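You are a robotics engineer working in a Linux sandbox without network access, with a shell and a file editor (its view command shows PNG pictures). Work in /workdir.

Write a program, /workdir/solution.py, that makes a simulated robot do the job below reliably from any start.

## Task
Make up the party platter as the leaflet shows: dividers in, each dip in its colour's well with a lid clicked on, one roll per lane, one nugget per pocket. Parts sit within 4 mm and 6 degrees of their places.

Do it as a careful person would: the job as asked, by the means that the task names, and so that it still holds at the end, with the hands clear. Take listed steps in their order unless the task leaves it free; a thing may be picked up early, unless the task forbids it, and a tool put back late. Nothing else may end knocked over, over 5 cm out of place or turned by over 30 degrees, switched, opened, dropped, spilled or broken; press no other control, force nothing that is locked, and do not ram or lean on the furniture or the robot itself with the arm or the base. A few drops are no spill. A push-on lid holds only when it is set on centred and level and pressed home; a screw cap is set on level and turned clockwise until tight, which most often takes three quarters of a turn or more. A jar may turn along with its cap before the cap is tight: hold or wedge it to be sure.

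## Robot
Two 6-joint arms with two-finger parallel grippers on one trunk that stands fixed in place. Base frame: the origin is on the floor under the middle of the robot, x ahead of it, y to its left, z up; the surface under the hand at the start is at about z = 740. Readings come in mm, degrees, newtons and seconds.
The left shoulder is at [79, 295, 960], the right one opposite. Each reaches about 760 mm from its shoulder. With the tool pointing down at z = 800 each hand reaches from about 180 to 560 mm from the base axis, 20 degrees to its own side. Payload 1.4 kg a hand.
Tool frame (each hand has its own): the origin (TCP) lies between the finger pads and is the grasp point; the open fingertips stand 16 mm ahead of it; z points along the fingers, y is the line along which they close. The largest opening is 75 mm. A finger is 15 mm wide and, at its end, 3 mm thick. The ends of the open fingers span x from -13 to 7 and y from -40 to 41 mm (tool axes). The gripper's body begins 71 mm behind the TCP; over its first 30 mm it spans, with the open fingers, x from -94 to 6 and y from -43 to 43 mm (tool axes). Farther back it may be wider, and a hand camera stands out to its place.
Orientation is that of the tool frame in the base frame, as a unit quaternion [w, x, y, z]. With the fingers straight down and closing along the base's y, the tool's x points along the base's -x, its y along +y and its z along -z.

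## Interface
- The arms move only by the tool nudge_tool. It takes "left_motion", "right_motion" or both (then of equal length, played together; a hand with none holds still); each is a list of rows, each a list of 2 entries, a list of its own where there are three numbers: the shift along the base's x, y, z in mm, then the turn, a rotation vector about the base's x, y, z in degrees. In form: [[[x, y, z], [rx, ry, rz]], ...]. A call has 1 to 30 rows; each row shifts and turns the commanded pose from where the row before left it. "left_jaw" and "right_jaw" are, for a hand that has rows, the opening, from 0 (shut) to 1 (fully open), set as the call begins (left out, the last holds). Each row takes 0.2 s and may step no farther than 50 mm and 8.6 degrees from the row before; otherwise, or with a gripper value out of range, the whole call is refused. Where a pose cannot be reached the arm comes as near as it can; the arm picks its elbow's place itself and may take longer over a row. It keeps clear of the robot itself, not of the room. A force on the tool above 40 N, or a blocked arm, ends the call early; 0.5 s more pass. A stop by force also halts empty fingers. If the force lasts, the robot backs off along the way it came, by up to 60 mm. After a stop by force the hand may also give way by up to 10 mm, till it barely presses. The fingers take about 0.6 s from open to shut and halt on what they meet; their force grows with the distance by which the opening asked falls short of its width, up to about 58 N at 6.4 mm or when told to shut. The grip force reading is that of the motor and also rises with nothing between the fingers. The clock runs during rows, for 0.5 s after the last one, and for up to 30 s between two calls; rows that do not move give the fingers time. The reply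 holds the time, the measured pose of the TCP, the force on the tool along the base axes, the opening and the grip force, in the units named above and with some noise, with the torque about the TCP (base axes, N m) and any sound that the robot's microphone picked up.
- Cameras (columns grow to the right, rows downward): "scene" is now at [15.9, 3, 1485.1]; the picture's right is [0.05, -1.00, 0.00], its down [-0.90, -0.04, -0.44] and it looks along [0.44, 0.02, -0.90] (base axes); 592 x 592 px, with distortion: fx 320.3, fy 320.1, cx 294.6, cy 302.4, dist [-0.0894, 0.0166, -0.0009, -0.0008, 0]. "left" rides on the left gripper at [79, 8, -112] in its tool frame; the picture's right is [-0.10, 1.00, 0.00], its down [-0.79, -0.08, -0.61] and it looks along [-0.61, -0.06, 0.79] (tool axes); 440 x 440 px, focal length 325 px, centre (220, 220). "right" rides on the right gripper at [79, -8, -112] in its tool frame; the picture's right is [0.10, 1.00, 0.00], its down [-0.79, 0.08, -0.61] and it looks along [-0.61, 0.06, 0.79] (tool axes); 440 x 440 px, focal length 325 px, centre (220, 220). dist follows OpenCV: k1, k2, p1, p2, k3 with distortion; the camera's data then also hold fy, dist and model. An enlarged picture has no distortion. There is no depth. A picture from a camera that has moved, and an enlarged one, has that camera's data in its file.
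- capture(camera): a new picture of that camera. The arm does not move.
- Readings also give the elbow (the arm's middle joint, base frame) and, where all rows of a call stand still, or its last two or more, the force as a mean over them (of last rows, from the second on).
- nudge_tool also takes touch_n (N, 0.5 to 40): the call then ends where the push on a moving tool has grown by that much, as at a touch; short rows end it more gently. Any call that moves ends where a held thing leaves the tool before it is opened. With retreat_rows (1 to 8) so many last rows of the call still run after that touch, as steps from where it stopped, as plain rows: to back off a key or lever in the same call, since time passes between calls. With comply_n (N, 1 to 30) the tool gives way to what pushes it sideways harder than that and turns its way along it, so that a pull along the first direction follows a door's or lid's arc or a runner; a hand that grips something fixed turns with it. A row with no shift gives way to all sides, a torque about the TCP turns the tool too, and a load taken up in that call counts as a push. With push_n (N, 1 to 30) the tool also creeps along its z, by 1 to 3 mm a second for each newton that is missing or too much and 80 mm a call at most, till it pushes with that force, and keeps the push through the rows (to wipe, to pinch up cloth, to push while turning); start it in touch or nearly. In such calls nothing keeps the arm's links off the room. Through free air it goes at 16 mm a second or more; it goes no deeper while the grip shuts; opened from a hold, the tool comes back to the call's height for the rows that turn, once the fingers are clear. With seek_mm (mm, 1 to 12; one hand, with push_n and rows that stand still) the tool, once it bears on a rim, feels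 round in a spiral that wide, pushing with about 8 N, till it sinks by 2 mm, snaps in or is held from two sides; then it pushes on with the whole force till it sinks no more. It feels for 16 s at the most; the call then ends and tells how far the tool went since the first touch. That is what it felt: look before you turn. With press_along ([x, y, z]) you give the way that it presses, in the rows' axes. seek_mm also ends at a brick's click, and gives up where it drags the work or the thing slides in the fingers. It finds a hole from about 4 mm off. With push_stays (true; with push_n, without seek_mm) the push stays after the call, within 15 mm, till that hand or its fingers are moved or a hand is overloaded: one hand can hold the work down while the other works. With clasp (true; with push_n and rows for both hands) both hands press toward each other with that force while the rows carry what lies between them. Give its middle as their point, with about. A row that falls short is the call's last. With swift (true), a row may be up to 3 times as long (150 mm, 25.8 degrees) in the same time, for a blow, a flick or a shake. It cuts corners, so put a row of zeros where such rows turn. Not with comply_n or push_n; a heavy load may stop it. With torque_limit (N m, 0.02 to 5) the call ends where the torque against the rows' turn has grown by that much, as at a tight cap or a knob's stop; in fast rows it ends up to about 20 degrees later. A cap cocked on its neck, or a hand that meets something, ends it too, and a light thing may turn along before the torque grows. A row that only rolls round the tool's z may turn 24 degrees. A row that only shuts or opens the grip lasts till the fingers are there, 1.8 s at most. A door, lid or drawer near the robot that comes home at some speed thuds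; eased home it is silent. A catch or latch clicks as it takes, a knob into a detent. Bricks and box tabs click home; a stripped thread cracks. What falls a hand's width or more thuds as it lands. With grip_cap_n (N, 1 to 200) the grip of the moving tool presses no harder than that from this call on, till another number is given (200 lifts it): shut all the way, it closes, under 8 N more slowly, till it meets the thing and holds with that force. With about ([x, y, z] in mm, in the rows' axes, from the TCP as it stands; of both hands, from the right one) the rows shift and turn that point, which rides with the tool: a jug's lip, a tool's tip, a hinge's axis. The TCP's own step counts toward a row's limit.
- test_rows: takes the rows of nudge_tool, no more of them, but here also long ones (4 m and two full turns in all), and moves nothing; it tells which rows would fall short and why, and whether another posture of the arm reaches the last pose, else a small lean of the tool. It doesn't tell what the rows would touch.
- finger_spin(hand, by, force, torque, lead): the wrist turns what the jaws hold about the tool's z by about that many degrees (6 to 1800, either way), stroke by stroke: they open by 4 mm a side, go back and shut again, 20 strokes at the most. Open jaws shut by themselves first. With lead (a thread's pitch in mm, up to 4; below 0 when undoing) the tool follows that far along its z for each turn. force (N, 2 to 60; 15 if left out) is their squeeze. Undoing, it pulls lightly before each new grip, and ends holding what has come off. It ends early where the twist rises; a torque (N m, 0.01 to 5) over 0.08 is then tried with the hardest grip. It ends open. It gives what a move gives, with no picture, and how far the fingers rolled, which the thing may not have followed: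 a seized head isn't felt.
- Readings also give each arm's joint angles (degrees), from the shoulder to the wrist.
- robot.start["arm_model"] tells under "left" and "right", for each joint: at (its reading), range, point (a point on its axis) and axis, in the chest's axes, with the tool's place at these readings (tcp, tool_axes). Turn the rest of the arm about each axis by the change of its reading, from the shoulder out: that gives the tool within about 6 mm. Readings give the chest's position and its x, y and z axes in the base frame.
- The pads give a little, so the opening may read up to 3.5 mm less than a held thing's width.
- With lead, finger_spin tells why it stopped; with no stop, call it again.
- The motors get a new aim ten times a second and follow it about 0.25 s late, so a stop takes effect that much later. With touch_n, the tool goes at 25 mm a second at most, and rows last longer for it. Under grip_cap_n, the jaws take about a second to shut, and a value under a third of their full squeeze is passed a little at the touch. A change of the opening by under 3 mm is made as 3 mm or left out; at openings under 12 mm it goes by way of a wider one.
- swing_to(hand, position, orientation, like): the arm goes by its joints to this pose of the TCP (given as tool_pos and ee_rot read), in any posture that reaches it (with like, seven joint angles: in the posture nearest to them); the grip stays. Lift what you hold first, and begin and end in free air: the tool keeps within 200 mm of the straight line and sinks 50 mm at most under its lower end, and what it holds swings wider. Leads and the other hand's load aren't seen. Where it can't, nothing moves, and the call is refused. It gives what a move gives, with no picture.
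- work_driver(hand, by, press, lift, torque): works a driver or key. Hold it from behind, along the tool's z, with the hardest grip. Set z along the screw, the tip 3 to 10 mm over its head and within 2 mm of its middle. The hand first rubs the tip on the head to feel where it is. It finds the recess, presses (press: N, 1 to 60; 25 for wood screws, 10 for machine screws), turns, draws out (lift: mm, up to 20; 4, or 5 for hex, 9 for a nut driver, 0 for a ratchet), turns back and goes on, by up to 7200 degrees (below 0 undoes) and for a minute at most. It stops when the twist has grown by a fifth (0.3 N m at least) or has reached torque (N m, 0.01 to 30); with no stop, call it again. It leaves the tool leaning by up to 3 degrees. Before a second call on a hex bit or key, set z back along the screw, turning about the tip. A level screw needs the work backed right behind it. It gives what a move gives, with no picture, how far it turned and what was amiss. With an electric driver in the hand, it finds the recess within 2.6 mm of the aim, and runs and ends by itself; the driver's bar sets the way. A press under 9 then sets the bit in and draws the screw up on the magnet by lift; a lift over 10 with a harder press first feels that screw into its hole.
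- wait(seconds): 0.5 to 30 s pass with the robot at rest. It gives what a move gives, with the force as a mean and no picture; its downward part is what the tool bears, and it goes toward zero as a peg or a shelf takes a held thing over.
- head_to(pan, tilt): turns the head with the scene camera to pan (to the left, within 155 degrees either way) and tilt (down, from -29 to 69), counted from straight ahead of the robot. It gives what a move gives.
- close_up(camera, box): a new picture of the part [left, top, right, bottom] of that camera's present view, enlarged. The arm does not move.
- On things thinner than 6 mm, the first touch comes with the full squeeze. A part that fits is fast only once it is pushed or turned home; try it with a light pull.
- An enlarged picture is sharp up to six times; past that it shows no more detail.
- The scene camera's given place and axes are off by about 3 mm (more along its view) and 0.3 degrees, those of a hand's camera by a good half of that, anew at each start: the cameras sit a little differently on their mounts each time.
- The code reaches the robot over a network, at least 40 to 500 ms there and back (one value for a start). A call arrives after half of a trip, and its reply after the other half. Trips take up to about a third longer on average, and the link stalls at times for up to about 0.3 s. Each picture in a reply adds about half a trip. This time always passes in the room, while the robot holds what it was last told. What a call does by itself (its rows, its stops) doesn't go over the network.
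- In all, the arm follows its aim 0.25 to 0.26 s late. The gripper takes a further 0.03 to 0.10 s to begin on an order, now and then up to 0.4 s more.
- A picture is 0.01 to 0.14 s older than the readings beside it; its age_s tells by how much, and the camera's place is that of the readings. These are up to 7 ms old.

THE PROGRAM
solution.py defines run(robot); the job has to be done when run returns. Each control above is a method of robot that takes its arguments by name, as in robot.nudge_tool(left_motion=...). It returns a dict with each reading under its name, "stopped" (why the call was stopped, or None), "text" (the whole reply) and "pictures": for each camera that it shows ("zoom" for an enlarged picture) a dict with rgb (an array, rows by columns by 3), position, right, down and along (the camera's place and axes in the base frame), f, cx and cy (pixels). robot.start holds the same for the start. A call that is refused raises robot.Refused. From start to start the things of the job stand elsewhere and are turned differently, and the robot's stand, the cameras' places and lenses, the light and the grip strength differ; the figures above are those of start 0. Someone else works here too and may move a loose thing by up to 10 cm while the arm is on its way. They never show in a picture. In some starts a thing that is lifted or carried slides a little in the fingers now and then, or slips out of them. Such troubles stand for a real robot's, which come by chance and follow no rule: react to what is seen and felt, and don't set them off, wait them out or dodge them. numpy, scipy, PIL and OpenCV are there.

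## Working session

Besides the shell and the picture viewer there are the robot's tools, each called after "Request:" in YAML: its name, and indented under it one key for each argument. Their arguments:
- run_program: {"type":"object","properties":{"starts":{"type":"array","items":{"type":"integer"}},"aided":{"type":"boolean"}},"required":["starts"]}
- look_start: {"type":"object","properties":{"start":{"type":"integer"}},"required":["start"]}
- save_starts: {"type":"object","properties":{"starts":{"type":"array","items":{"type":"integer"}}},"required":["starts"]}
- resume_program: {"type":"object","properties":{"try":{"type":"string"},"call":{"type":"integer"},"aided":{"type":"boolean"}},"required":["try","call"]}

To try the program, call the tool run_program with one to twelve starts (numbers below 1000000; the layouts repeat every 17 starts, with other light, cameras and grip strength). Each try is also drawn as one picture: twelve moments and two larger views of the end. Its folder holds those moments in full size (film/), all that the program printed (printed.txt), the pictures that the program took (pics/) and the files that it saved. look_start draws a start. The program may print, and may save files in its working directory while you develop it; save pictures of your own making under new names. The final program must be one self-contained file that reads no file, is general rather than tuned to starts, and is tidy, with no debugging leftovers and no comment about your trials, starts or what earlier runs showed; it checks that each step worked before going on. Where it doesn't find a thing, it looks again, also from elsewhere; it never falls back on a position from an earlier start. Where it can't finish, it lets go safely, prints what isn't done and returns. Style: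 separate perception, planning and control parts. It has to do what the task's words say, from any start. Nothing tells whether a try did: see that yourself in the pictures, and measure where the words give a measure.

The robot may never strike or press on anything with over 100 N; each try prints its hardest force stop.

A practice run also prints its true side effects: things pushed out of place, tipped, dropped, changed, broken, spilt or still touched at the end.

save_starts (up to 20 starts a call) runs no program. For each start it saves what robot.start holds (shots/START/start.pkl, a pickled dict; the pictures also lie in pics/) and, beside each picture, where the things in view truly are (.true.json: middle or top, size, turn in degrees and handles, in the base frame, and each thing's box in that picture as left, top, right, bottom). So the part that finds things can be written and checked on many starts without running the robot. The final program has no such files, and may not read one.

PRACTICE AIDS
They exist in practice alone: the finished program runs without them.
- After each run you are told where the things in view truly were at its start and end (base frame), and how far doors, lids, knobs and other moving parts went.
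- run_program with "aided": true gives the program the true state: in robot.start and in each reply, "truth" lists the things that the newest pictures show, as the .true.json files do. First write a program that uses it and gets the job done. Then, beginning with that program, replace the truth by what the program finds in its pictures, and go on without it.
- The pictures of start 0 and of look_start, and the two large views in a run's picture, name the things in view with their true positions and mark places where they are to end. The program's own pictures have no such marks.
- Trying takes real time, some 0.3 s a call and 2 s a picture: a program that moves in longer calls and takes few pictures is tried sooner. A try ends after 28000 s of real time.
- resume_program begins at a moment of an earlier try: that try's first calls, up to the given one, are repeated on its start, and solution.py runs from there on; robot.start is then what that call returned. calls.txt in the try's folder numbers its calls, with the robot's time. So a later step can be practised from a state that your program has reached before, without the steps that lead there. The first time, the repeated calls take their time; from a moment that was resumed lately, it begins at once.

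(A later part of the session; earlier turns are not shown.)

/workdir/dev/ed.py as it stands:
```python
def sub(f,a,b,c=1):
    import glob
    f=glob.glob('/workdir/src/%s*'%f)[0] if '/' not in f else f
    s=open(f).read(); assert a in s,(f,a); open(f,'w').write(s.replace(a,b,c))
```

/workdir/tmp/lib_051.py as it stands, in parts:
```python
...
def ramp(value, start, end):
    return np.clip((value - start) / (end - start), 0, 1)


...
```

```bash
cd /workdir; cat build.sh; wc -l src/*; cat src/70_room.py
```

```text
#!/bin/bash
# build.sh -> lib.py (all of src) ; build.sh dev/x.py -> solution.py = lib + dev/dbg.py + x ; build.sh final -> solution.py = lib
cd /workdir; cat src/*.py > lib.py
if [ "$1" = final ]; then cp lib.py solution.py; elif [ -n "$1" ]; then cat lib.py dev/dbg.py "$@" > solution.py; fi
   142 src/10_geometry.py
   110 src/20_robot.py
   135 src/30_parts.py
   267 src/40_views.py
   159 src/50_platter.py
   219 src/55_sight.py
    54 src/57_furniture.py
   289 src/60_table.py
    44 src/65_cameras.py
   157 src/70_room.py
   319 src/75_moves.py
   149 src/80_arm.py
   305 src/85_handling.py
   217 src/90_job.py
  2566 total
# ======================================================================================
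# Planning: where a hand fits
# ======================================================================================

CARRY_HEIGHT = TABLE + 60      # above everything that lies on the table
HALF_TABLE = 640.0             # the hands stay within this much to either side of the middle between the boards


def finger_points(shut, opened):
    """Points on both fingers, from the pads at one opening to the backs at a wider one."""
    points = []
    for z in (16, 13, 9, 4, -2, -9, -17, -26, -38, -52, -66):
        back = np.interp(z, (-70, -25, 2, 14, 16), (-70, -42, -16, -7, -4))
        front = np.interp(z, (11, 16), (8, 5))
        thickness = np.interp(z, (-66, -53, -30, -5, 11, 16), (24, 22, 13, 4.6, 3, 2))
        xs = np.linspace(back, front, 5)
        points += [(x, side * y, z) for x in xs for side in (-1, 1) for y in (shut / 2 + 1, opened / 2 + thickness)]
    return np.array(points)


CAMERA_POINTS = np.vstack([lathe((15, -21), (26, -5), (24, 12)), [(0, 0, -26)]])[:, ::-1] * [-1, 1, 1] + [86, 0, -129]
BODY_POINTS = np.vstack([surface((-98, -52, -104), (10, 52, -68), 14), CAMERA_POINTS,
                         lathe((38, -125), (55, -150), (75, -175), (70, -220)) - [WRIST_TO_TCP[0], 0, 0]])


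def hand_points(shut, opened):
    return np.vstack([finger_points(shut, opened), BODY_POINTS])


def guarded_points(gap):
    """The edges of the boxes around a hand that the robot keeps clear of its own body."""
    boxes = [((-9, 7), gap / 2 + 3.3, (-20, 16)), ((-52, 6.5), gap / 2 + 13.8, (-51, -22)),
             ((-85, 6), gap / 2 + 24, (-68, -51)), ((-94, 6), 43, (-101, -71))]
    edges = [combinations(xs, (-y, y), np.linspace(*zs, 7)).T for xs, y, zs in boxes]
    return np.vstack(edges + [CAMERA_POINTS])


def strain(model, tools, gap):
    """How awkward some tool poses are for an arm; infinite where it cannot take them."""
    q = model.joints(tools)
    low, high = JOINT_LOW + np.maximum(-model.offsets - 1, 0), JOINT_HIGH - np.maximum(model.offsets - 1, 0)
    slack = np.nan_to_num(np.minimum(q - low, high - q), nan=-1)
    stretch = 6 * ramp(np.nan_to_num(q[..., 2]), 62, JOINT_LOW[2]) ** 2
    cost = np.where(slack.min(-1) > 0, (ramp(slack, 14, 0) ** 2).sum(-1) + stretch, np.inf)
    near = np.isfinite(cost) & (tools[..., 0, 3] < PLATE_HIGH[0] + 200)
    points = apply(forward(model.hand, q[near]), guarded_points(gap))
    from_plate = np.linalg.norm(np.maximum(np.maximum(PLATE_LOW - points, points - PLATE_HIGH), 0), axis=-1)
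    from_arm = np.linalg.norm((points - shoulder(model.hand))[..., :2], axis=-1) - 62
    room = np.minimum(from_plate, from_arm).min(-1, initial=np.inf)
    cost[near] += np.where(room > 7.5, ramp(room, 20, 7.5) ** 2, np.inf)
    return cost


class Room:
    """A map of how high things reach, in cells of one mm."""
    LOW, HIGH = np.array([60, -760]), np.array([1000, 760])

    def __init__(self, table, without=None):
        self.cells = np.full(self.HIGH - self.LOW, TABLE, np.float32)
        self.widened = {}
        for board in table.boards:
            self.add(apply(board, box((*-BOARD_HALF, 0), (*BOARD_HALF, BOARD))))
        middle = np.mean([board[1, 3] for board in table.boards])
        for side in (-1, 1):
            self.fence(middle + side * HALF_TABLE, side)
        for clip in table.clips:
            self.add(apply(clip, CLIP_RAIL))
        self.add_relief(table.platter, block([*PLATTER_HALF, 0]), platter_relief)
        self.add_relief(table.leaflet, LEAFLET, lambda points: np.interp(points[..., 0], *LEAFLET[:3, ::2].T, 0, 0)
                        * (abs(points[..., 1]) < LEAFLET[:, 1].max()))
        for part in table.parts:
            if part is not without:
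                self.add(part.corners)

    def window(self, points):
        low, high = (np.clip(v[:2], self.LOW, self.HIGH).astype(int) for v in (points.min(0) - 2, points.max(0) + 3))
        (a, b), (c, d) = low - self.LOW, high - self.LOW
        return self.cells[a:c, b:d], low, high

    def add(self, corners):
        cells, low, _ = self.window(corners)
        if cells.size:
            body = np.zeros(cells.shape, np.float32)
            outline = cv2.convexHull((corners[:, 1::-1] - low[::-1]).astype(np.float32))[:, 0]
            fill(body, outline, float(corners[:, 2].max()))
            np.maximum(cells, body, out=cells)

    def fence(self, y, side):
        """Bars everything to one side of a line."""
        self.cells[:, (np.arange(self.LOW[1], self.HIGH[1]) - y) * side > 0] = 2 * TABLE

    def add_relief(self, pose, corners, relief):
        cells, low, high = self.window(apply(pose, corners))
        points = apply(inverse(pose), ground_grid(low + 0.5, high, TABLE, 1))
        np.maximum(cells, TABLE + relief(points).astype(np.float32), out=cells)

    def height(self, points, margin):
        """The highest thing within a margin of each point."""
        if margin not in self.widened:
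            disc = cv2.getStructuringElement(cv2.MORPH_ELLIPSE if margin < 6 else cv2.MORPH_RECT, (2 * margin + 1,) * 2)
            self.widened[margin] = cv2.dilate(self.cells, disc)
        at = (np.clip(points[..., :2], self.LOW, self.HIGH - 1) - self.LOW).astype(int)
        return self.widened[margin][at[..., 0], at[..., 1]]

    def clearance(self, poses, points, margin):
        """How far a body stays above everything, at each of some poses."""
        points = apply(poses, points)
        return (points[..., 2] - self.height(points, margin)).min(-1)


def way_out(tool):
    """The line along which open fingers come and go: upward, clear of the plate, and along their pads."""
    closing = tool[..., :3, 1]
    wish = UP + [0.6, 0, 0] * ramp(apply(tool, [[0, 0, FINGER_TIP]])[..., 0] - PLATE_HIGH[0], 45, 20)
    return unit(wish - closing * (closing * wish).sum(-1, keepdims=True))


def hovering(tool, foot):
    """The pose on the way out at which a part's foot has risen to the carrying height."""
    way = way_out(tool)
    return shifted(tool, way * np.maximum(CARRY_HEIGHT - foot, 30) / way[..., 2:])


def route(model, room, start, end, points, gap):
    """Joint angles that lead from one posture to another with the hand's points in free air.

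    An arm that starts beyond its limits has the first few steps to get back within them.
    """
    ends = model.true_pose(np.array([start, end]))
    count = int(max(norm(difference(*ends)[:3]) / 22, abs(end - start).max() / 5)) + 3
    t = np.linspace(0, 1, count)[:, None]
    direct = model.true_pose(start + (end - start) * t)
    lowest = apply(direct, points)[..., 2].min(1, keepdims=True)
    floor, bulge = min(lowest[0, 0], lowest[-1, 0]), np.minimum(1.4 * np.sin(np.pi * t), 1)
    inward = (shoulder(model.hand) + [290, 0, 0] - direct[:, :3, 3]) * [1, 1, 0]
    for rise, pull in ((0, 0), (0, 0.15), (35, 0), (35, 0.3), (90, 0), (90, 0.4), (90, 0.8), (160, 0.8)):
        tools = shifted(direct, UP * np.maximum(floor + rise * bulge - lowest, 0) + pull * bulge * inward)
        able = np.isfinite(strain(model, tools[:-1], gap))
        if able[1 if able[0] else 3:].all():
            clearance = room.clearance(tools, points, 12)
            if clearance.min() >= min(6, clearance[0], clearance[-1]):
                return model.joints(tools[1:])
    return None


def lookout(model, room, target, yaw, tilt=0.0, distance=280.0):
    """A tool pose, as near to the wish as may be, from which the hand's camera sees a point past the fingers."""
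    turn, nod, lean, farther = combinations(range(-60, 61, 10), range(-40, 31, 10), (-20, 0, 20), (-0.25, 0, 0.25, 0.5))
    R = pointing(yaw + turn, tilt + nod, lean)
    ahead = model.mount[:3, 3] + np.outer(distance * (1 + farther), model.mount[:3, :3] @ [0, -0.17, 1])
    tools = frame(target - (R @ ahead[..., None])[..., 0], R)
    cost = (turn / 30) ** 2 + (nod / 25) ** 2 + (lean / 20) ** 2 + (farther / 0.25) ** 2 + 2 * strain(model, tools, FULL_GAP)
    points = hand_points(FULL_GAP, FULL_GAP)
    cost[(room.clearance(tools, points, 25) < 20) | (apply(tools, points)[..., 2].min(1) < CARRY_HEIGHT)] = np.inf
    return tools[cost.argmin()] if np.isfinite(cost.min()) else None
```

```bash
cd /workdir; cat src/75_moves.py; cat src/20_robot.py
```

```text
# ======================================================================================
# Planning: grips and moves
# ======================================================================================

class Grips:
    """The ways to hold a kind of part: tool poses in the part's frame, with a cost and a width each.

    The tool's axis passes through the part at a level above its middle and some way along it,
    and the fingertips reach a depth beyond that point. Fingers that lean by more than is safe tend to slip off.
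    """

    def __init__(self, kind, levels, depths, yaws, tilts, leans=(0,), alongs=(0,), best_tilt=0, safe_lean=90):
        yaw, tilt, lean, along, level, depth = combinations(yaws, tilts, leans, alongs, levels, depths)
        R = pointing(yaw, tilt, lean)
        self.tools = frame(np.c_[along, 0 * along, level] + R[:, :, 2] * (depth - FINGER_TIP)[:, None], R)
        self.widths = np.ptp(R[:, :, 1] @ kind.hull.T, axis=1)
        skew = 0 if kind.round else abs(wrap(yaw, 180))
        self.costs = (((tilt - best_tilt) / 25) ** 2 + (lean / 11) ** 2 + (along / (0.35 * kind.half[0])) ** 2
                      + 3 * (1 - depth / depths[0]) ** 2 + level - levels[0]
                      + np.interp(skew, (0, 65, 90), (0, 9, 8)) + 10 * (abs(lean) > safe_lean))


class Rakes:
    """The ways to draw a part along: tool poses in its frame at which the shut fingers slant down over its edge."""
    STANDOFF = 6.5

    def __init__(self, kind, yaws, leans=(40, 46, 51, 56), overlaps=range(22, 6, -3), pulls=(60, 36)):
        yaw, tilt, lean, side, overlap, pull = combinations(yaws, range(-45, 46, 15), leans, (-1, 1), overlaps, pulls)
        R = pointing(yaw, tilt, lean * side)
        back = R[:, :, 1] * side[:, None]
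        way, edge = -unit(back * [1, 1, 0]), kind.hull[(back @ kind.hull.T).argmax(1)]
        touch = way * (way * edge).sum(1, keepdims=True) + UP * edge
        self.tools = frame(touch + back * self.STANDOFF + R[:, :, 2] * (overlap - FINGER_TIP)[:, None], R)
        self.pulls = way * pull[:, None]
        self.costs = (tilt / 30) ** 2 + abs(lean - leans[0]) / 16 + (overlaps[0] - overlap) / 3 + (pulls[0] - pull) / 10


ALL_ROUND = range(0, 360, 15)
RAKES = {ROLL: Rakes(ROLL, (0, 180)), NUGGET: Rakes(NUGGET, ALL_ROUND)}
LYING_CUP_GRIPS = Grips(CUP, (13,), (11, 8), (90, 270), range(-115, 126, 5))
UPTURNED_CUP_GRIPS = Grips(CUP, (0,), (11, 8), (90, 270), range(115, 246, 5), best_tilt=180)
ROLL_NUDGES = Rakes(ROLL, (0, 180), range(20, -36, -4), range(9, -6, -1), (26,))
GRIPS = {
    DIVIDER: Grips(DIVIDER, (9,), (10, 6), (0, 180), range(-20, 41, 5), alongs=range(-60, 61, 15), best_tilt=15),
    CUP: Grips(CUP, (13,), (11, 8), ALL_ROUND, range(-20, 46, 5)),
    LID: Grips(LID, (1.5,), (4, 3, 2), ALL_ROUND, range(-20, 36, 5)),
    ROLL: Grips(ROLL, (0,), (7, 5, 3, 1), (0, 180), range(-30, 41, 10), range(-42, 43, 6), range(-30, 31, 15)),
    NUGGET: Grips(NUGGET, (0, 3), (7, 5, 3, 0, -3), ALL_ROUND, (*range(-30, 31, 10), 36, 42, 46, 49, 52),
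                  (-20, -14, -7, 0, 7, 14, 20), safe_lean=10),
}

# Each: how much wider than the part the fingers open, the margins beside and under them, and what that costs.
PICK_OPENINGS = ((15, 4, 1.8, 0.0), (9, 2, 1.8, 0.7), (5.5, 1, 0.5, 2.5), (6, 1, -1, 8.0))
RELEASE_OPENINGS = ((9, 3, 2.2, 0.0), (5.5, 2, 2.2, 0.3), (5, 1, 1, 1.8))
STAYING_SHUT = ((0, 4, 3, 0.0), (0, 1, 1, 4.0))


def grips_for(kind, pose):
    if fallen(kind, pose):
        return UPTURNED_CUP_GRIPS if upturned(pose) else LYING_CUP_GRIPS
    return GRIPS[kind]


def like_turns(kind):
    """Turns after which a part fills the same spot."""
    return range(0, 360, 30 if kind.round else 180)


def pick_openings(kind):
    """The fingers shut step by step; on a soft part, a step is to end just after they have met it.

    They also meet it more gently after a longer run-up.
    """
    if not kind.give:
        return PICK_OPENINGS
    return [(JAW_STEP * round(wider / JAW_STEP) + 0.6, margin, headroom, 1.8 * price)
            for wider, margin, headroom, price in PICK_OPENINGS]


@dataclass
class Move:
    """One pick and place, or one pull with shut fingers."""
    part: Part
    hand: str
    grip: np.ndarray           # the tool in the part's frame
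    width: float               # of the part between the fingers; none for a pull
    pick_gap: float
    release_gap: float
    goal: np.ndarray           # where the part is let go
    cost: float
    place: Place = None        # none for a stop on the way
    dip: float = 0.0           # by how much the fingers sink during a pull

    def rate(self, model, room, pose, openings):
        (cost,), (gap,) = rate_grips(model, room, self.part.kind, pose, self.grip[None], np.array([self.width]), openings)
        return cost, gap

    def turn_round(self):
        """Leaves the hand's way as it is for a part that turns out to lie the other way round."""
        self.grip, self.goal = frame(R=rz(180)) @ self.grip, self.goal @ frame(R=rz(180))


def cheapest(moves):
    return min(filter(None, moves), key=lambda move: move.cost, default=None)


def rate_grips(model, room, kind, pose, grips, widths, openings):
    """For some grips on a part at a pose: what it costs to use each, and how wide to open."""
    if not len(grips):
        return widths, widths
    tools, foot = pose @ grips, apply(pose, kind.hull)[..., 2].min()
    above = hovering(tools, foot)
    between = [shifted(tools, (above - tools)[:, :3, 3] * share) for share in (0.3, 0.6)]
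    gap = widths.max() + 6 * widths.any()
    effort = strain(model, tools, gap)
    for stop in (above, *between):
        able = np.isfinite(effort)
        effort[able] = np.maximum(effort[able], strain(model, stop[able], gap))
    costs, gaps = np.full(len(tools), np.inf), np.zeros(len(tools))
    for width, (wider, margin, headroom, price) in itertools.product(np.unique(widths.round()), openings):
        left = np.flatnonzero(np.isfinite(effort) & np.isinf(costs) & (widths.round() == width))
        limits = (14, FULL_GAP) if wider else (0, 0)
        points = hand_points(width, np.clip(width + wider, *limits))
        for stop in (tools, *between):
            left = left[room.clearance(stop[left], points, margin) > headroom]
        costs[left], gaps[left] = effort[left] + price, np.clip(widths[left] + wider, *limits)
    return costs, gaps


class Planner:
    """Chooses the next move toward filling some places."""
    EASY, AWKWARD, RELAY = 5.0, 8.0, 2.0
    TIERS = 0, 1, 2.5, 5, 8, 12, np.inf

    def __init__(self, table, setbacks=0):
        self.table, self.setbacks = table, setbacks
        self.models = {hand: table.calibration.arm(hand) for hand in SIDE}
        self.rooms, self.known_picks = {}, {}

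    def room(self, part):
        if part not in self.rooms:
            self.rooms[part] = Room(self.table, without=part)
        return self.rooms[part]

    def varied(self, costs):
        """After setbacks, other ways get their turn."""
        return costs + np.random.default_rng(int(2 * self.setbacks)).random(len(costs)) * min(0.5 * self.setbacks, 4)

    def picks(self, part, pose, hand, tier):
        """The grips of one range of cost that take a part at a pose, with their costs and openings."""
        key = part, pose.tobytes(), hand, tier
        if key not in self.known_picks:
            grips = grips_for(part.kind, pose)
            own = self.varied(grips.costs)
            chosen = np.flatnonzero((own >= tier[0]) & (own < tier[1]))
            costs, gaps = rate_grips(self.models[hand], self.room(part), part.kind, pose,
                                     grips.tools[chosen], grips.widths[chosen], pick_openings(part.kind))
            self.known_picks[key] = chosen, costs + own[chosen], gaps
        return self.known_picks[key]

    def direct(self, part, start, goal, limit=np.inf):
        """The best single move that takes a part from one pose to another for less than a limit."""
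        kind, grips, room, best = part.kind, grips_for(part.kind, start), self.room(part), None
        for tier, (hand, model) in itertools.product(zip(self.TIERS, self.TIERS[1:]), self.models.items()):
            if tier[0] >= limit:
                break
            chosen, pick_costs, pick_gaps = self.picks(part, start, hand, tier)
            for turn, drop in itertools.product(like_turns(kind), (0, 1.5, 3) if kind.food else (0,)):
                able = np.flatnonzero(pick_costs < limit)
                end = shifted(turned(goal, turn), UP * drop)
                tools, widths = grips.tools[chosen[able]], grips.widths[chosen[able]]
                costs, gaps = rate_grips(model, room, kind, end, tools, widths, RELEASE_OPENINGS)
                costs += pick_costs[able] + 0.3 * drop + abs(wrap(heading(end) - heading(start))) / 200
                if costs.min(initial=np.inf) < limit:
                    k, limit = costs.argmin(), costs.min()
                    best = Move(part, hand, tools[k], widths[k], pick_gaps[able[k]], gaps[k], end, limit)
        return best

    def stops(self, part):
        """Free, level spots on the boards where a part can be put down on its way, the handiest first."""
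        table, kind, room = self.table, part.kind, self.room(part)
        x, y, yaw = combinations(range(250, 480, 25), range(-450, 460, 25), (0, 90))
        spots = frame(np.c_[x, y, 0 * x + TABLE + BOARD + kind.half[2]], table.platter[:3, :3] @ rz(yaw))
        under = apply(spots, surface(-kind.half * [1, 1, 0], kind.half * [1, 1, 0], 8))
        level = (room.height(under, 14) < TABLE + BOARD + 1) & (room.height(under, 0) > TABLE + BOARD - 1)
        spots = spots[level.all(1) & (np.linalg.norm(spots[:, :3, 3] - part.centre, axis=1) > 30)]
        order = np.linalg.norm(spots[:, :2, 3] - (330, np.sign(part.centre[1]) * 230), axis=1).argsort()
        return list(spots[order[:15:3]]) if kind is not DIVIDER else []

    def relay(self, part, place, limit):
        """The first of several moves that take a part to a place, with the cost of them all."""
        table, goal, best = self.table, self.table.goal(place), None
        pockets = [table.goal(other) for other in table.places_of(part.kind)
                   if part.kind is NUGGET and other is not place and not table.blocker(other)]
        for stop in pockets + self.stops(part):
            first = self.direct(part, part.pose, stop, limit - self.RELAY)
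            if first:
                second = self.direct(part, stop, goal, limit - self.RELAY - first.cost)
                first.cost += self.RELAY + (second.cost if second else 40 + norm(stop[:3, 3] - goal[:3, 3]) / 50)
                if first.cost < limit:
                    best, limit = first, first.cost
        return best

    def awkward(self, part):
        """Whether a part lies where no hand gets a sound grip on it."""
        tiers = [tier for tier in zip(self.TIERS, self.TIERS[1:]) if tier[0] < self.AWKWARD]
        return not any((self.picks(part, part.pose, hand, tier)[1] < self.AWKWARD).any() for tier in tiers for hand in SIDE)

    def pull(self, part, grips, pulls, own_costs, dip=0.0):
        """The best of some pulls on a part with shut fingers; those toward where the hands work well come first."""
        room, half, moves = self.room(part), part.kind.half, []
        swept = apply(part.pose, surface(-half, half, 10)) + pulls[:, None] * np.linspace(0.25, 1, 4)[:, None, None, None]
        free = room.height(swept, 2).max((0, 2)) < self.table.ground(part.corners).max() + 2
        stages = [inverse(part.pose) @ shifted(part.pose @ grips, (pulls - UP * dip) * share) for share in (0, 0.35, 1)]
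        for hand, model in self.models.items():
            handy = unit((shoulder(hand) + [300, 0, 0] - part.centre) * [1, 1, 0])
            costs = np.where(free, self.varied(own_costs) + 10 * (1 - unit(pulls) @ handy), np.inf)
            for tools in stages:
                able = np.isfinite(costs)
                costs[able] += rate_grips(model, room, part.kind, part.pose, tools[able], 0 * costs[able], STAYING_SHUT)[0]
            k = costs.argmin()
            if np.isfinite(costs[k]):
                moves.append(Move(part, hand, grips[k], 0, 0, 0, shifted(part.pose, pulls[k]), costs[k], dip=dip))
        return cheapest(moves)

    def rake(self, part):
        """A pull that draws a piece of food along."""
        rakes = RAKES[part.kind]
        return self.pull(part, rakes.tools, rakes.pulls @ part.pose[:3, :3].T * [1, 1, 0], rakes.costs)

    def nudge(self, roll):
        """A short pull that draws a roll away from the edge of a board, and its raised flank down."""
        away = ROLL_NUDGES.pulls[:, 1] * self.table.board_beside(ROLL, roll.pose) < 0
        pulls = ROLL_NUDGES.pulls @ roll.pose[:3, :3].T * [1, 1, 0]
        return self.pull(roll, ROLL_NUDGES.tools[away], pulls[away], ROLL_NUDGES.costs[away], dip=9)

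    def topple(self, part):
        """A pull that lays a nugget flat that stands on its edge."""
        way = unit(part.pose[:3, 2] * [-1, -1, 0])
        R = pointing(*combinations(ALL_ROUND, range(-30, 51, 10), (-20, 0, 20)))
        tools = frame(part.centre + 6 * UP - 22 * way - R[:, :, 2] * FINGER_TIP, R)
        costs = 20 * (1 + R[:, 2, 2]) + np.where(R[:, :, 2] @ way < -0.4, np.inf, 0)
        return self.pull(part, inverse(part.pose) @ tools, np.tile(26 * way, (len(R), 1)), costs)

    def aside(self, part, tip=0.0):
        """The best move that lays a part down on a free spot, tipped by some angle."""
        heights = np.array([UP, rx(tip)[2]]) @ part.kind.hull.T
        best, tipped = None, frame(UP * (heights[0].min() - heights[1].min()), rx(tip))
        for stop in self.stops(part):
            best = self.direct(part, part.pose, stop @ tipped, best.cost if best else np.inf) or best
        return best

    def stand_up(self, cup):
        """A move that rights a fallen cup; let go at a slant, it rocks upright. Failing that, one that brings it nearer."""
        return cheapest(self.aside(cup, tip) for tip in (0, 17, 34)) or self.aside(cup, CUP_ON_SIDE)

    def turn_over(self, cup):
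        """A move that lays an upturned cup on its side, taking it from whichever side there is room."""
        for _ in range(12):
            move = cheapest(self.aside(cup, tip) for tip in (CUP_ON_SIDE, 100, 115))
            if move:
                return move
            cup.pose = turned(cup.pose, 75)

    def fill(self, place):
        table, best = self.table, None
        blocker = table.blocker(place)
        if blocker and not table.suits(blocker, place):
            return self.aside(blocker)
        kept = [table.occupant(other) for other in table.places[:table.places.index(place)]]
        parts = [blocker] if blocker else [part for part in table.parts if table.suits(part, place) and part not in kept]
        for part in sorted(parts, key=table.settled):
            if not (best and table.settled(part) and best.cost < self.EASY):
                best = self.direct(part, part.pose, table.goal(place), best.cost if best else np.inf) or best
        if best:
            best.place = place
        for part in parts if not best or best.cost > self.EASY else ():
            best = self.relay(part, place, best.cost if best else np.inf) or best
        for part in [best.part] if best else parts:
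            if part.kind is NUGGET and slant(part.pose) > ON_EDGE:
                best = self.topple(part) or best
            elif fallen(part.kind, part.pose):
                best = (self.turn_over if upturned(part.pose) else self.stand_up)(part) or best
            elif table.board_beside(part.kind, part.pose):
                best = self.nudge(part) or self.aside(part) or best
            elif part.kind in RAKES and not table.on_platter(part.pose) and self.awkward(part):
                best = self.rake(part) or best
        return best

    def still_reachable(self, move, goal):
        """Whether a move's grip can put its part down at a pose."""
        return np.isfinite(move.rate(self.models[move.hand], self.room(move.part), goal, RELEASE_OPENINGS)[0])

    def refuge(self, move, held):
        """A free spot on which a part can be put down as it has come to lie in the hand."""
        move = replace(move, grip=inverse(held))
        spots = (turned(stop, turn) for stop in self.stops(move.part) for turn in like_turns(move.part.kind))
        return next((spot for spot in spots if self.still_reachable(move, spot)), None)

    def still_possible(self, move):
        """Whether a move's grip suits its part as now seen; sets the opening anew."""
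        openings = pick_openings(move.part.kind) if move.width else STAYING_SHUT
        cost, move.pick_gap = move.rate(self.models[move.hand], self.room(move.part), move.part.pose, openings)
        return np.isfinite(cost)

    def press(self, lid):
        """The hand and the tool pose that put shut fingertips on the middle of a lid."""
        R = pointing(*combinations(ALL_ROUND, range(-20, 36, 5)))
        lowest = np.c_[np.clip(-R[:, 2, 0] * 30, -4, 5), 0 * R[:, 2, 0], 0 * R[:, 2, 0] + FINGER_TIP]
        tools = frame(lid.centre + UP * LID.half[2] - (R @ lowest[..., None])[..., 0], R)
        costs = {hand: strain(model, tools, 0) + strain(model, hovering(tools, lid.centre[2]), 0) + 10 * (1 + R[:, 2, 2])
                 for hand, model in self.models.items()}
        hand = min(costs, key=lambda hand: costs[hand].min())
        return hand, tools[costs[hand].argmin()]

    def next_move(self, places):
        return next(filter(None, map(self.fill, places)), None)


# ======================================================================================
# The robot's build
# ======================================================================================

SIDE = {"left": -1, "right": 1}
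JOINT_LOW = np.array([-148.0, -88, 32, -87, 4, -116])
JOINT_HIGH = np.array([173.0, 118, 170, 87, 176, 116])
UPPER_ARM, FOREARM, WRIST_LINK = 264.0, np.array([-60.0, 0, 245]), 74.0
WRIST_TO_TCP = np.array([44.0, 0, 166.25])
FULL_GAP = 75.0
FINGER_TIP = 16.0
PAD_GIVE = 1.0
JAW_STEP = 3.0                 # the least by which the opening changes

# A finger as the hand's camera sees it; y counts outward from the pad.
FINGER_OUTLINE = np.array([[5.5, 0.6, 15.6], [8.8, 1.7, 11.3], [8.5, 4.4, -4.6], [8.3, 12.8, -29.7],
                           [9.4, 22, -53], [8.2, 24, -64.8], [-60, 3, -70], [-41.2, 2, -25.2],
                           [-15.5, 0.7, 2.4], [-6.8, 0.8, 14]])
PLATE_LOW, PLATE_HIGH = np.array([-110.0, -430, 796]), np.array([160.0, 430, 857])   # the arms stand on it


def shoulder(hand):
    return np.array([60.0, -300.0 * SIDE[hand], 960.0])


def pointing(yaw=0.0, tilt=0.0, lean=0.0):
    """Fingers down, tilted away from the camera's side and leaning along the closing line."""
    return rz(yaw) @ rx(lean) @ ry(180 - tilt)


def camera_mount(hand):
    s = -SIDE[hand]
    axes = np.array([[-0.0975 * s, 0.9952, 0], [-0.7872, -0.077 * s, -0.6119], [-0.609, -0.0598 * s, 0.7909]])
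    return frame([79, 7.7 * s, -112.5], rot(rotvec(axes.T)))


def chain(hand, q):
    """The joints' origins from the shoulder to the wrist, and the tool's pose."""
    s, q = SIDE[hand], np.moveaxis(q, -1, 0)
    R = rz(s * q[0])
    points = [shoulder(hand) + R @ [20, 0, 0]]
    for angle, link in zip(q[1:4], (UPPER_ARM * UP, FOREARM, WRIST_LINK * UP)):
        R = R @ ry(angle)
        points.append(points[-1] + R @ link)
    R = R @ rx(s * (q[4] - 90)) @ rz(s * q[5])
    return np.array(points), frame(points[-1] + R @ WRIST_TO_TCP, R)


def forward(hand, q):
    return chain(hand, q)[1]


def solve_joints(hand, T):
    """Joint angles for one tool pose or a stack of them; NaN where the arm is too short."""
    s = SIDE[hand]
    R = T[..., :3, :3]
    w = T[..., :3, 3] - R @ WRIST_TO_TCP - shoulder(hand)
    azimuth = np.arctan2(w[..., 1], w[..., 0])
    c, n = np.cos(azimuth)[..., None], np.sin(azimuth)[..., None]
    ahead, across = c * R[..., 0, :] + n * R[..., 1, :], c * R[..., 1, :] - n * R[..., 0, :]
    pitch = np.arctan2(ahead[..., 2], R[..., 2, 2]) % (2 * np.pi)
    r = np.hypot(w[..., 0], w[..., 1]) - 20 - WRIST_LINK * np.sin(pitch)
    z = w[..., 2] - WRIST_LINK * np.cos(pitch)
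    length = norm(FOREARM)
    cosine = (r * r + z * z - UPPER_ARM ** 2 - length ** 2) / (2 * UPPER_ARM * length)
    bend = np.arccos(np.where(abs(cosine) <= 1, cosine, np.nan))
    q2 = np.arctan2(r, z) - np.arctan2(length * np.sin(bend), UPPER_ARM + length * np.cos(bend))
    q3 = bend + np.arctan2(-FOREARM[0], FOREARM[2])
    q5 = np.pi / 2 - s * np.arcsin(np.clip(across[..., 2], -1, 1))
    q6 = s * np.arctan2(across[..., 0], across[..., 1])
    return np.stack([s * azimuth, q2, q3, pitch - q2 - q3, q5, q6], -1) / DEG


def droop(hand, q):
    """How far the hand's weight bends each joint beyond its reading; it also takes up the play in the wrist."""
    points, tool = chain(hand, q)
    R = rz(SIDE[hand] * q[..., 0])
    axes = [R[..., 1]] * 3 + [SIDE[hand] * (R @ ry(q[..., 1:4].sum(-1)))[..., 0]]
    levers = (np.cross(UP, points[-1] + tool[..., :3, :3] @ [2, 0, 55] - points) * axes).sum(-1).T
    bend = levers * [0.0017, -0.0023, 0.004, 0.008] + [-0.14, 0.89, -0.27, 0]
    return (bend + np.tanh(levers / 8) * [0, 0, 0.16, 0.08]) @ np.eye(6)[1:5]


class ArmModel:
    """Links an arm's readings to its true pose, given its twelve errors.

    These are an offset on each joint, a shift of the arm as a whole and a shift of its camera.
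    The readings are trimmed so that the joints' offsets do not move the tool straight ahead of
    the shoulder.
    """
    DOUBT = [0.3] * 3 + [2.1] * 3 + [0.7] * 3 + [1.4] * 3

    def __init__(self, hand, errors):
        self.hand, self.offsets = hand, errors[:6]
        ahead = frame(shoulder(hand) + [340, 0, -160], pointing())
        trim = ahead[:3, 3] - forward(hand, solve_joints(hand, ahead) + self.offsets)[:3, 3]
        root = shoulder(hand) + trim + errors[6:9] + [0.1, 0.5 * SIDE[hand], -2.9]
        self.base = frame(root, ry(-1.0)) @ frame(-shoulder(hand))
        self.mount = shifted(camera_mount(hand), errors[9:])

    def true_pose(self, read):
        q = read + self.offsets
        return self.base @ forward(self.hand, q + droop(self.hand, q))

    def joints(self, true):
        """The readings at one true pose or a stack of them; NaN where the arm is too short."""
        bent = solve_joints(self.hand, inverse(self.base) @ true)
        return bent - droop(self.hand, bent - droop(self.hand, bent)) - self.offsets
```

```bash
cd /workdir; python3 - <<'E'
import sys
sys.path[:0]=['dev']
from ed import *
sub('75',"gap = widths.max() + 6 * widths.any()","gap = widths.max() + 10 * widths.any()")
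sub('70',"cost[near] += np.where(room > 7.5, ramp(room, 20, 7.5) ** 2, np.inf)","cost[near] += np.where(room > 8, ramp(room, 20, 8) ** 2, np.inf)")
E
./build.sh; cd dev; time python3 t33.py /workdir/tmp/lib_051.py 2>&1 | tail -60
```

```text
0 roll [176. 400.] | l->(425,225)* c28.6 y180 t10 l-36 a32 g27/34 z759 | l->(250,88) c23.9 y180 t0 l-36 a30 g27/34 z759
4 nugget [192. 303.] | l->(321,-57) c7.6 y15 t-20 l-7 a0 g37/52 z756 | l->(321,-57) c6.1 y15 t-30 l0 a0 g37/52 z755
6 nugget [186. 335.] | l->(244,320)* c4.8 y165 t0 l46 a0 g0/0 z761 | l->(245,336)* c2.0 y0 t0 l-46 a0 g0/0 z755
14 nugget [178. 356.] | l->(207,334)* c11.1 y150 t0 l56 a0 g0/0 z769 | l->(207,334)* c8.6 y150 t0 l51 a0 g0/0 z766
16 nugget [185. 325.] | l->(245,330)* c5.4 y180 t0 l-40 a0 g0/0 z759 | l->(245,330)* c3.5 y0 t15 l40 a0 g0/0 z755
dict_values([71.45692944526672, 81.16094779968262]) [0, 1, 2, 3, 4, 5, 6, 7, 8, 9, 10, 12, 13, 14, 15, 16]
real	2m33.789s
user	2m28.408s
sys	0m4.681s
```

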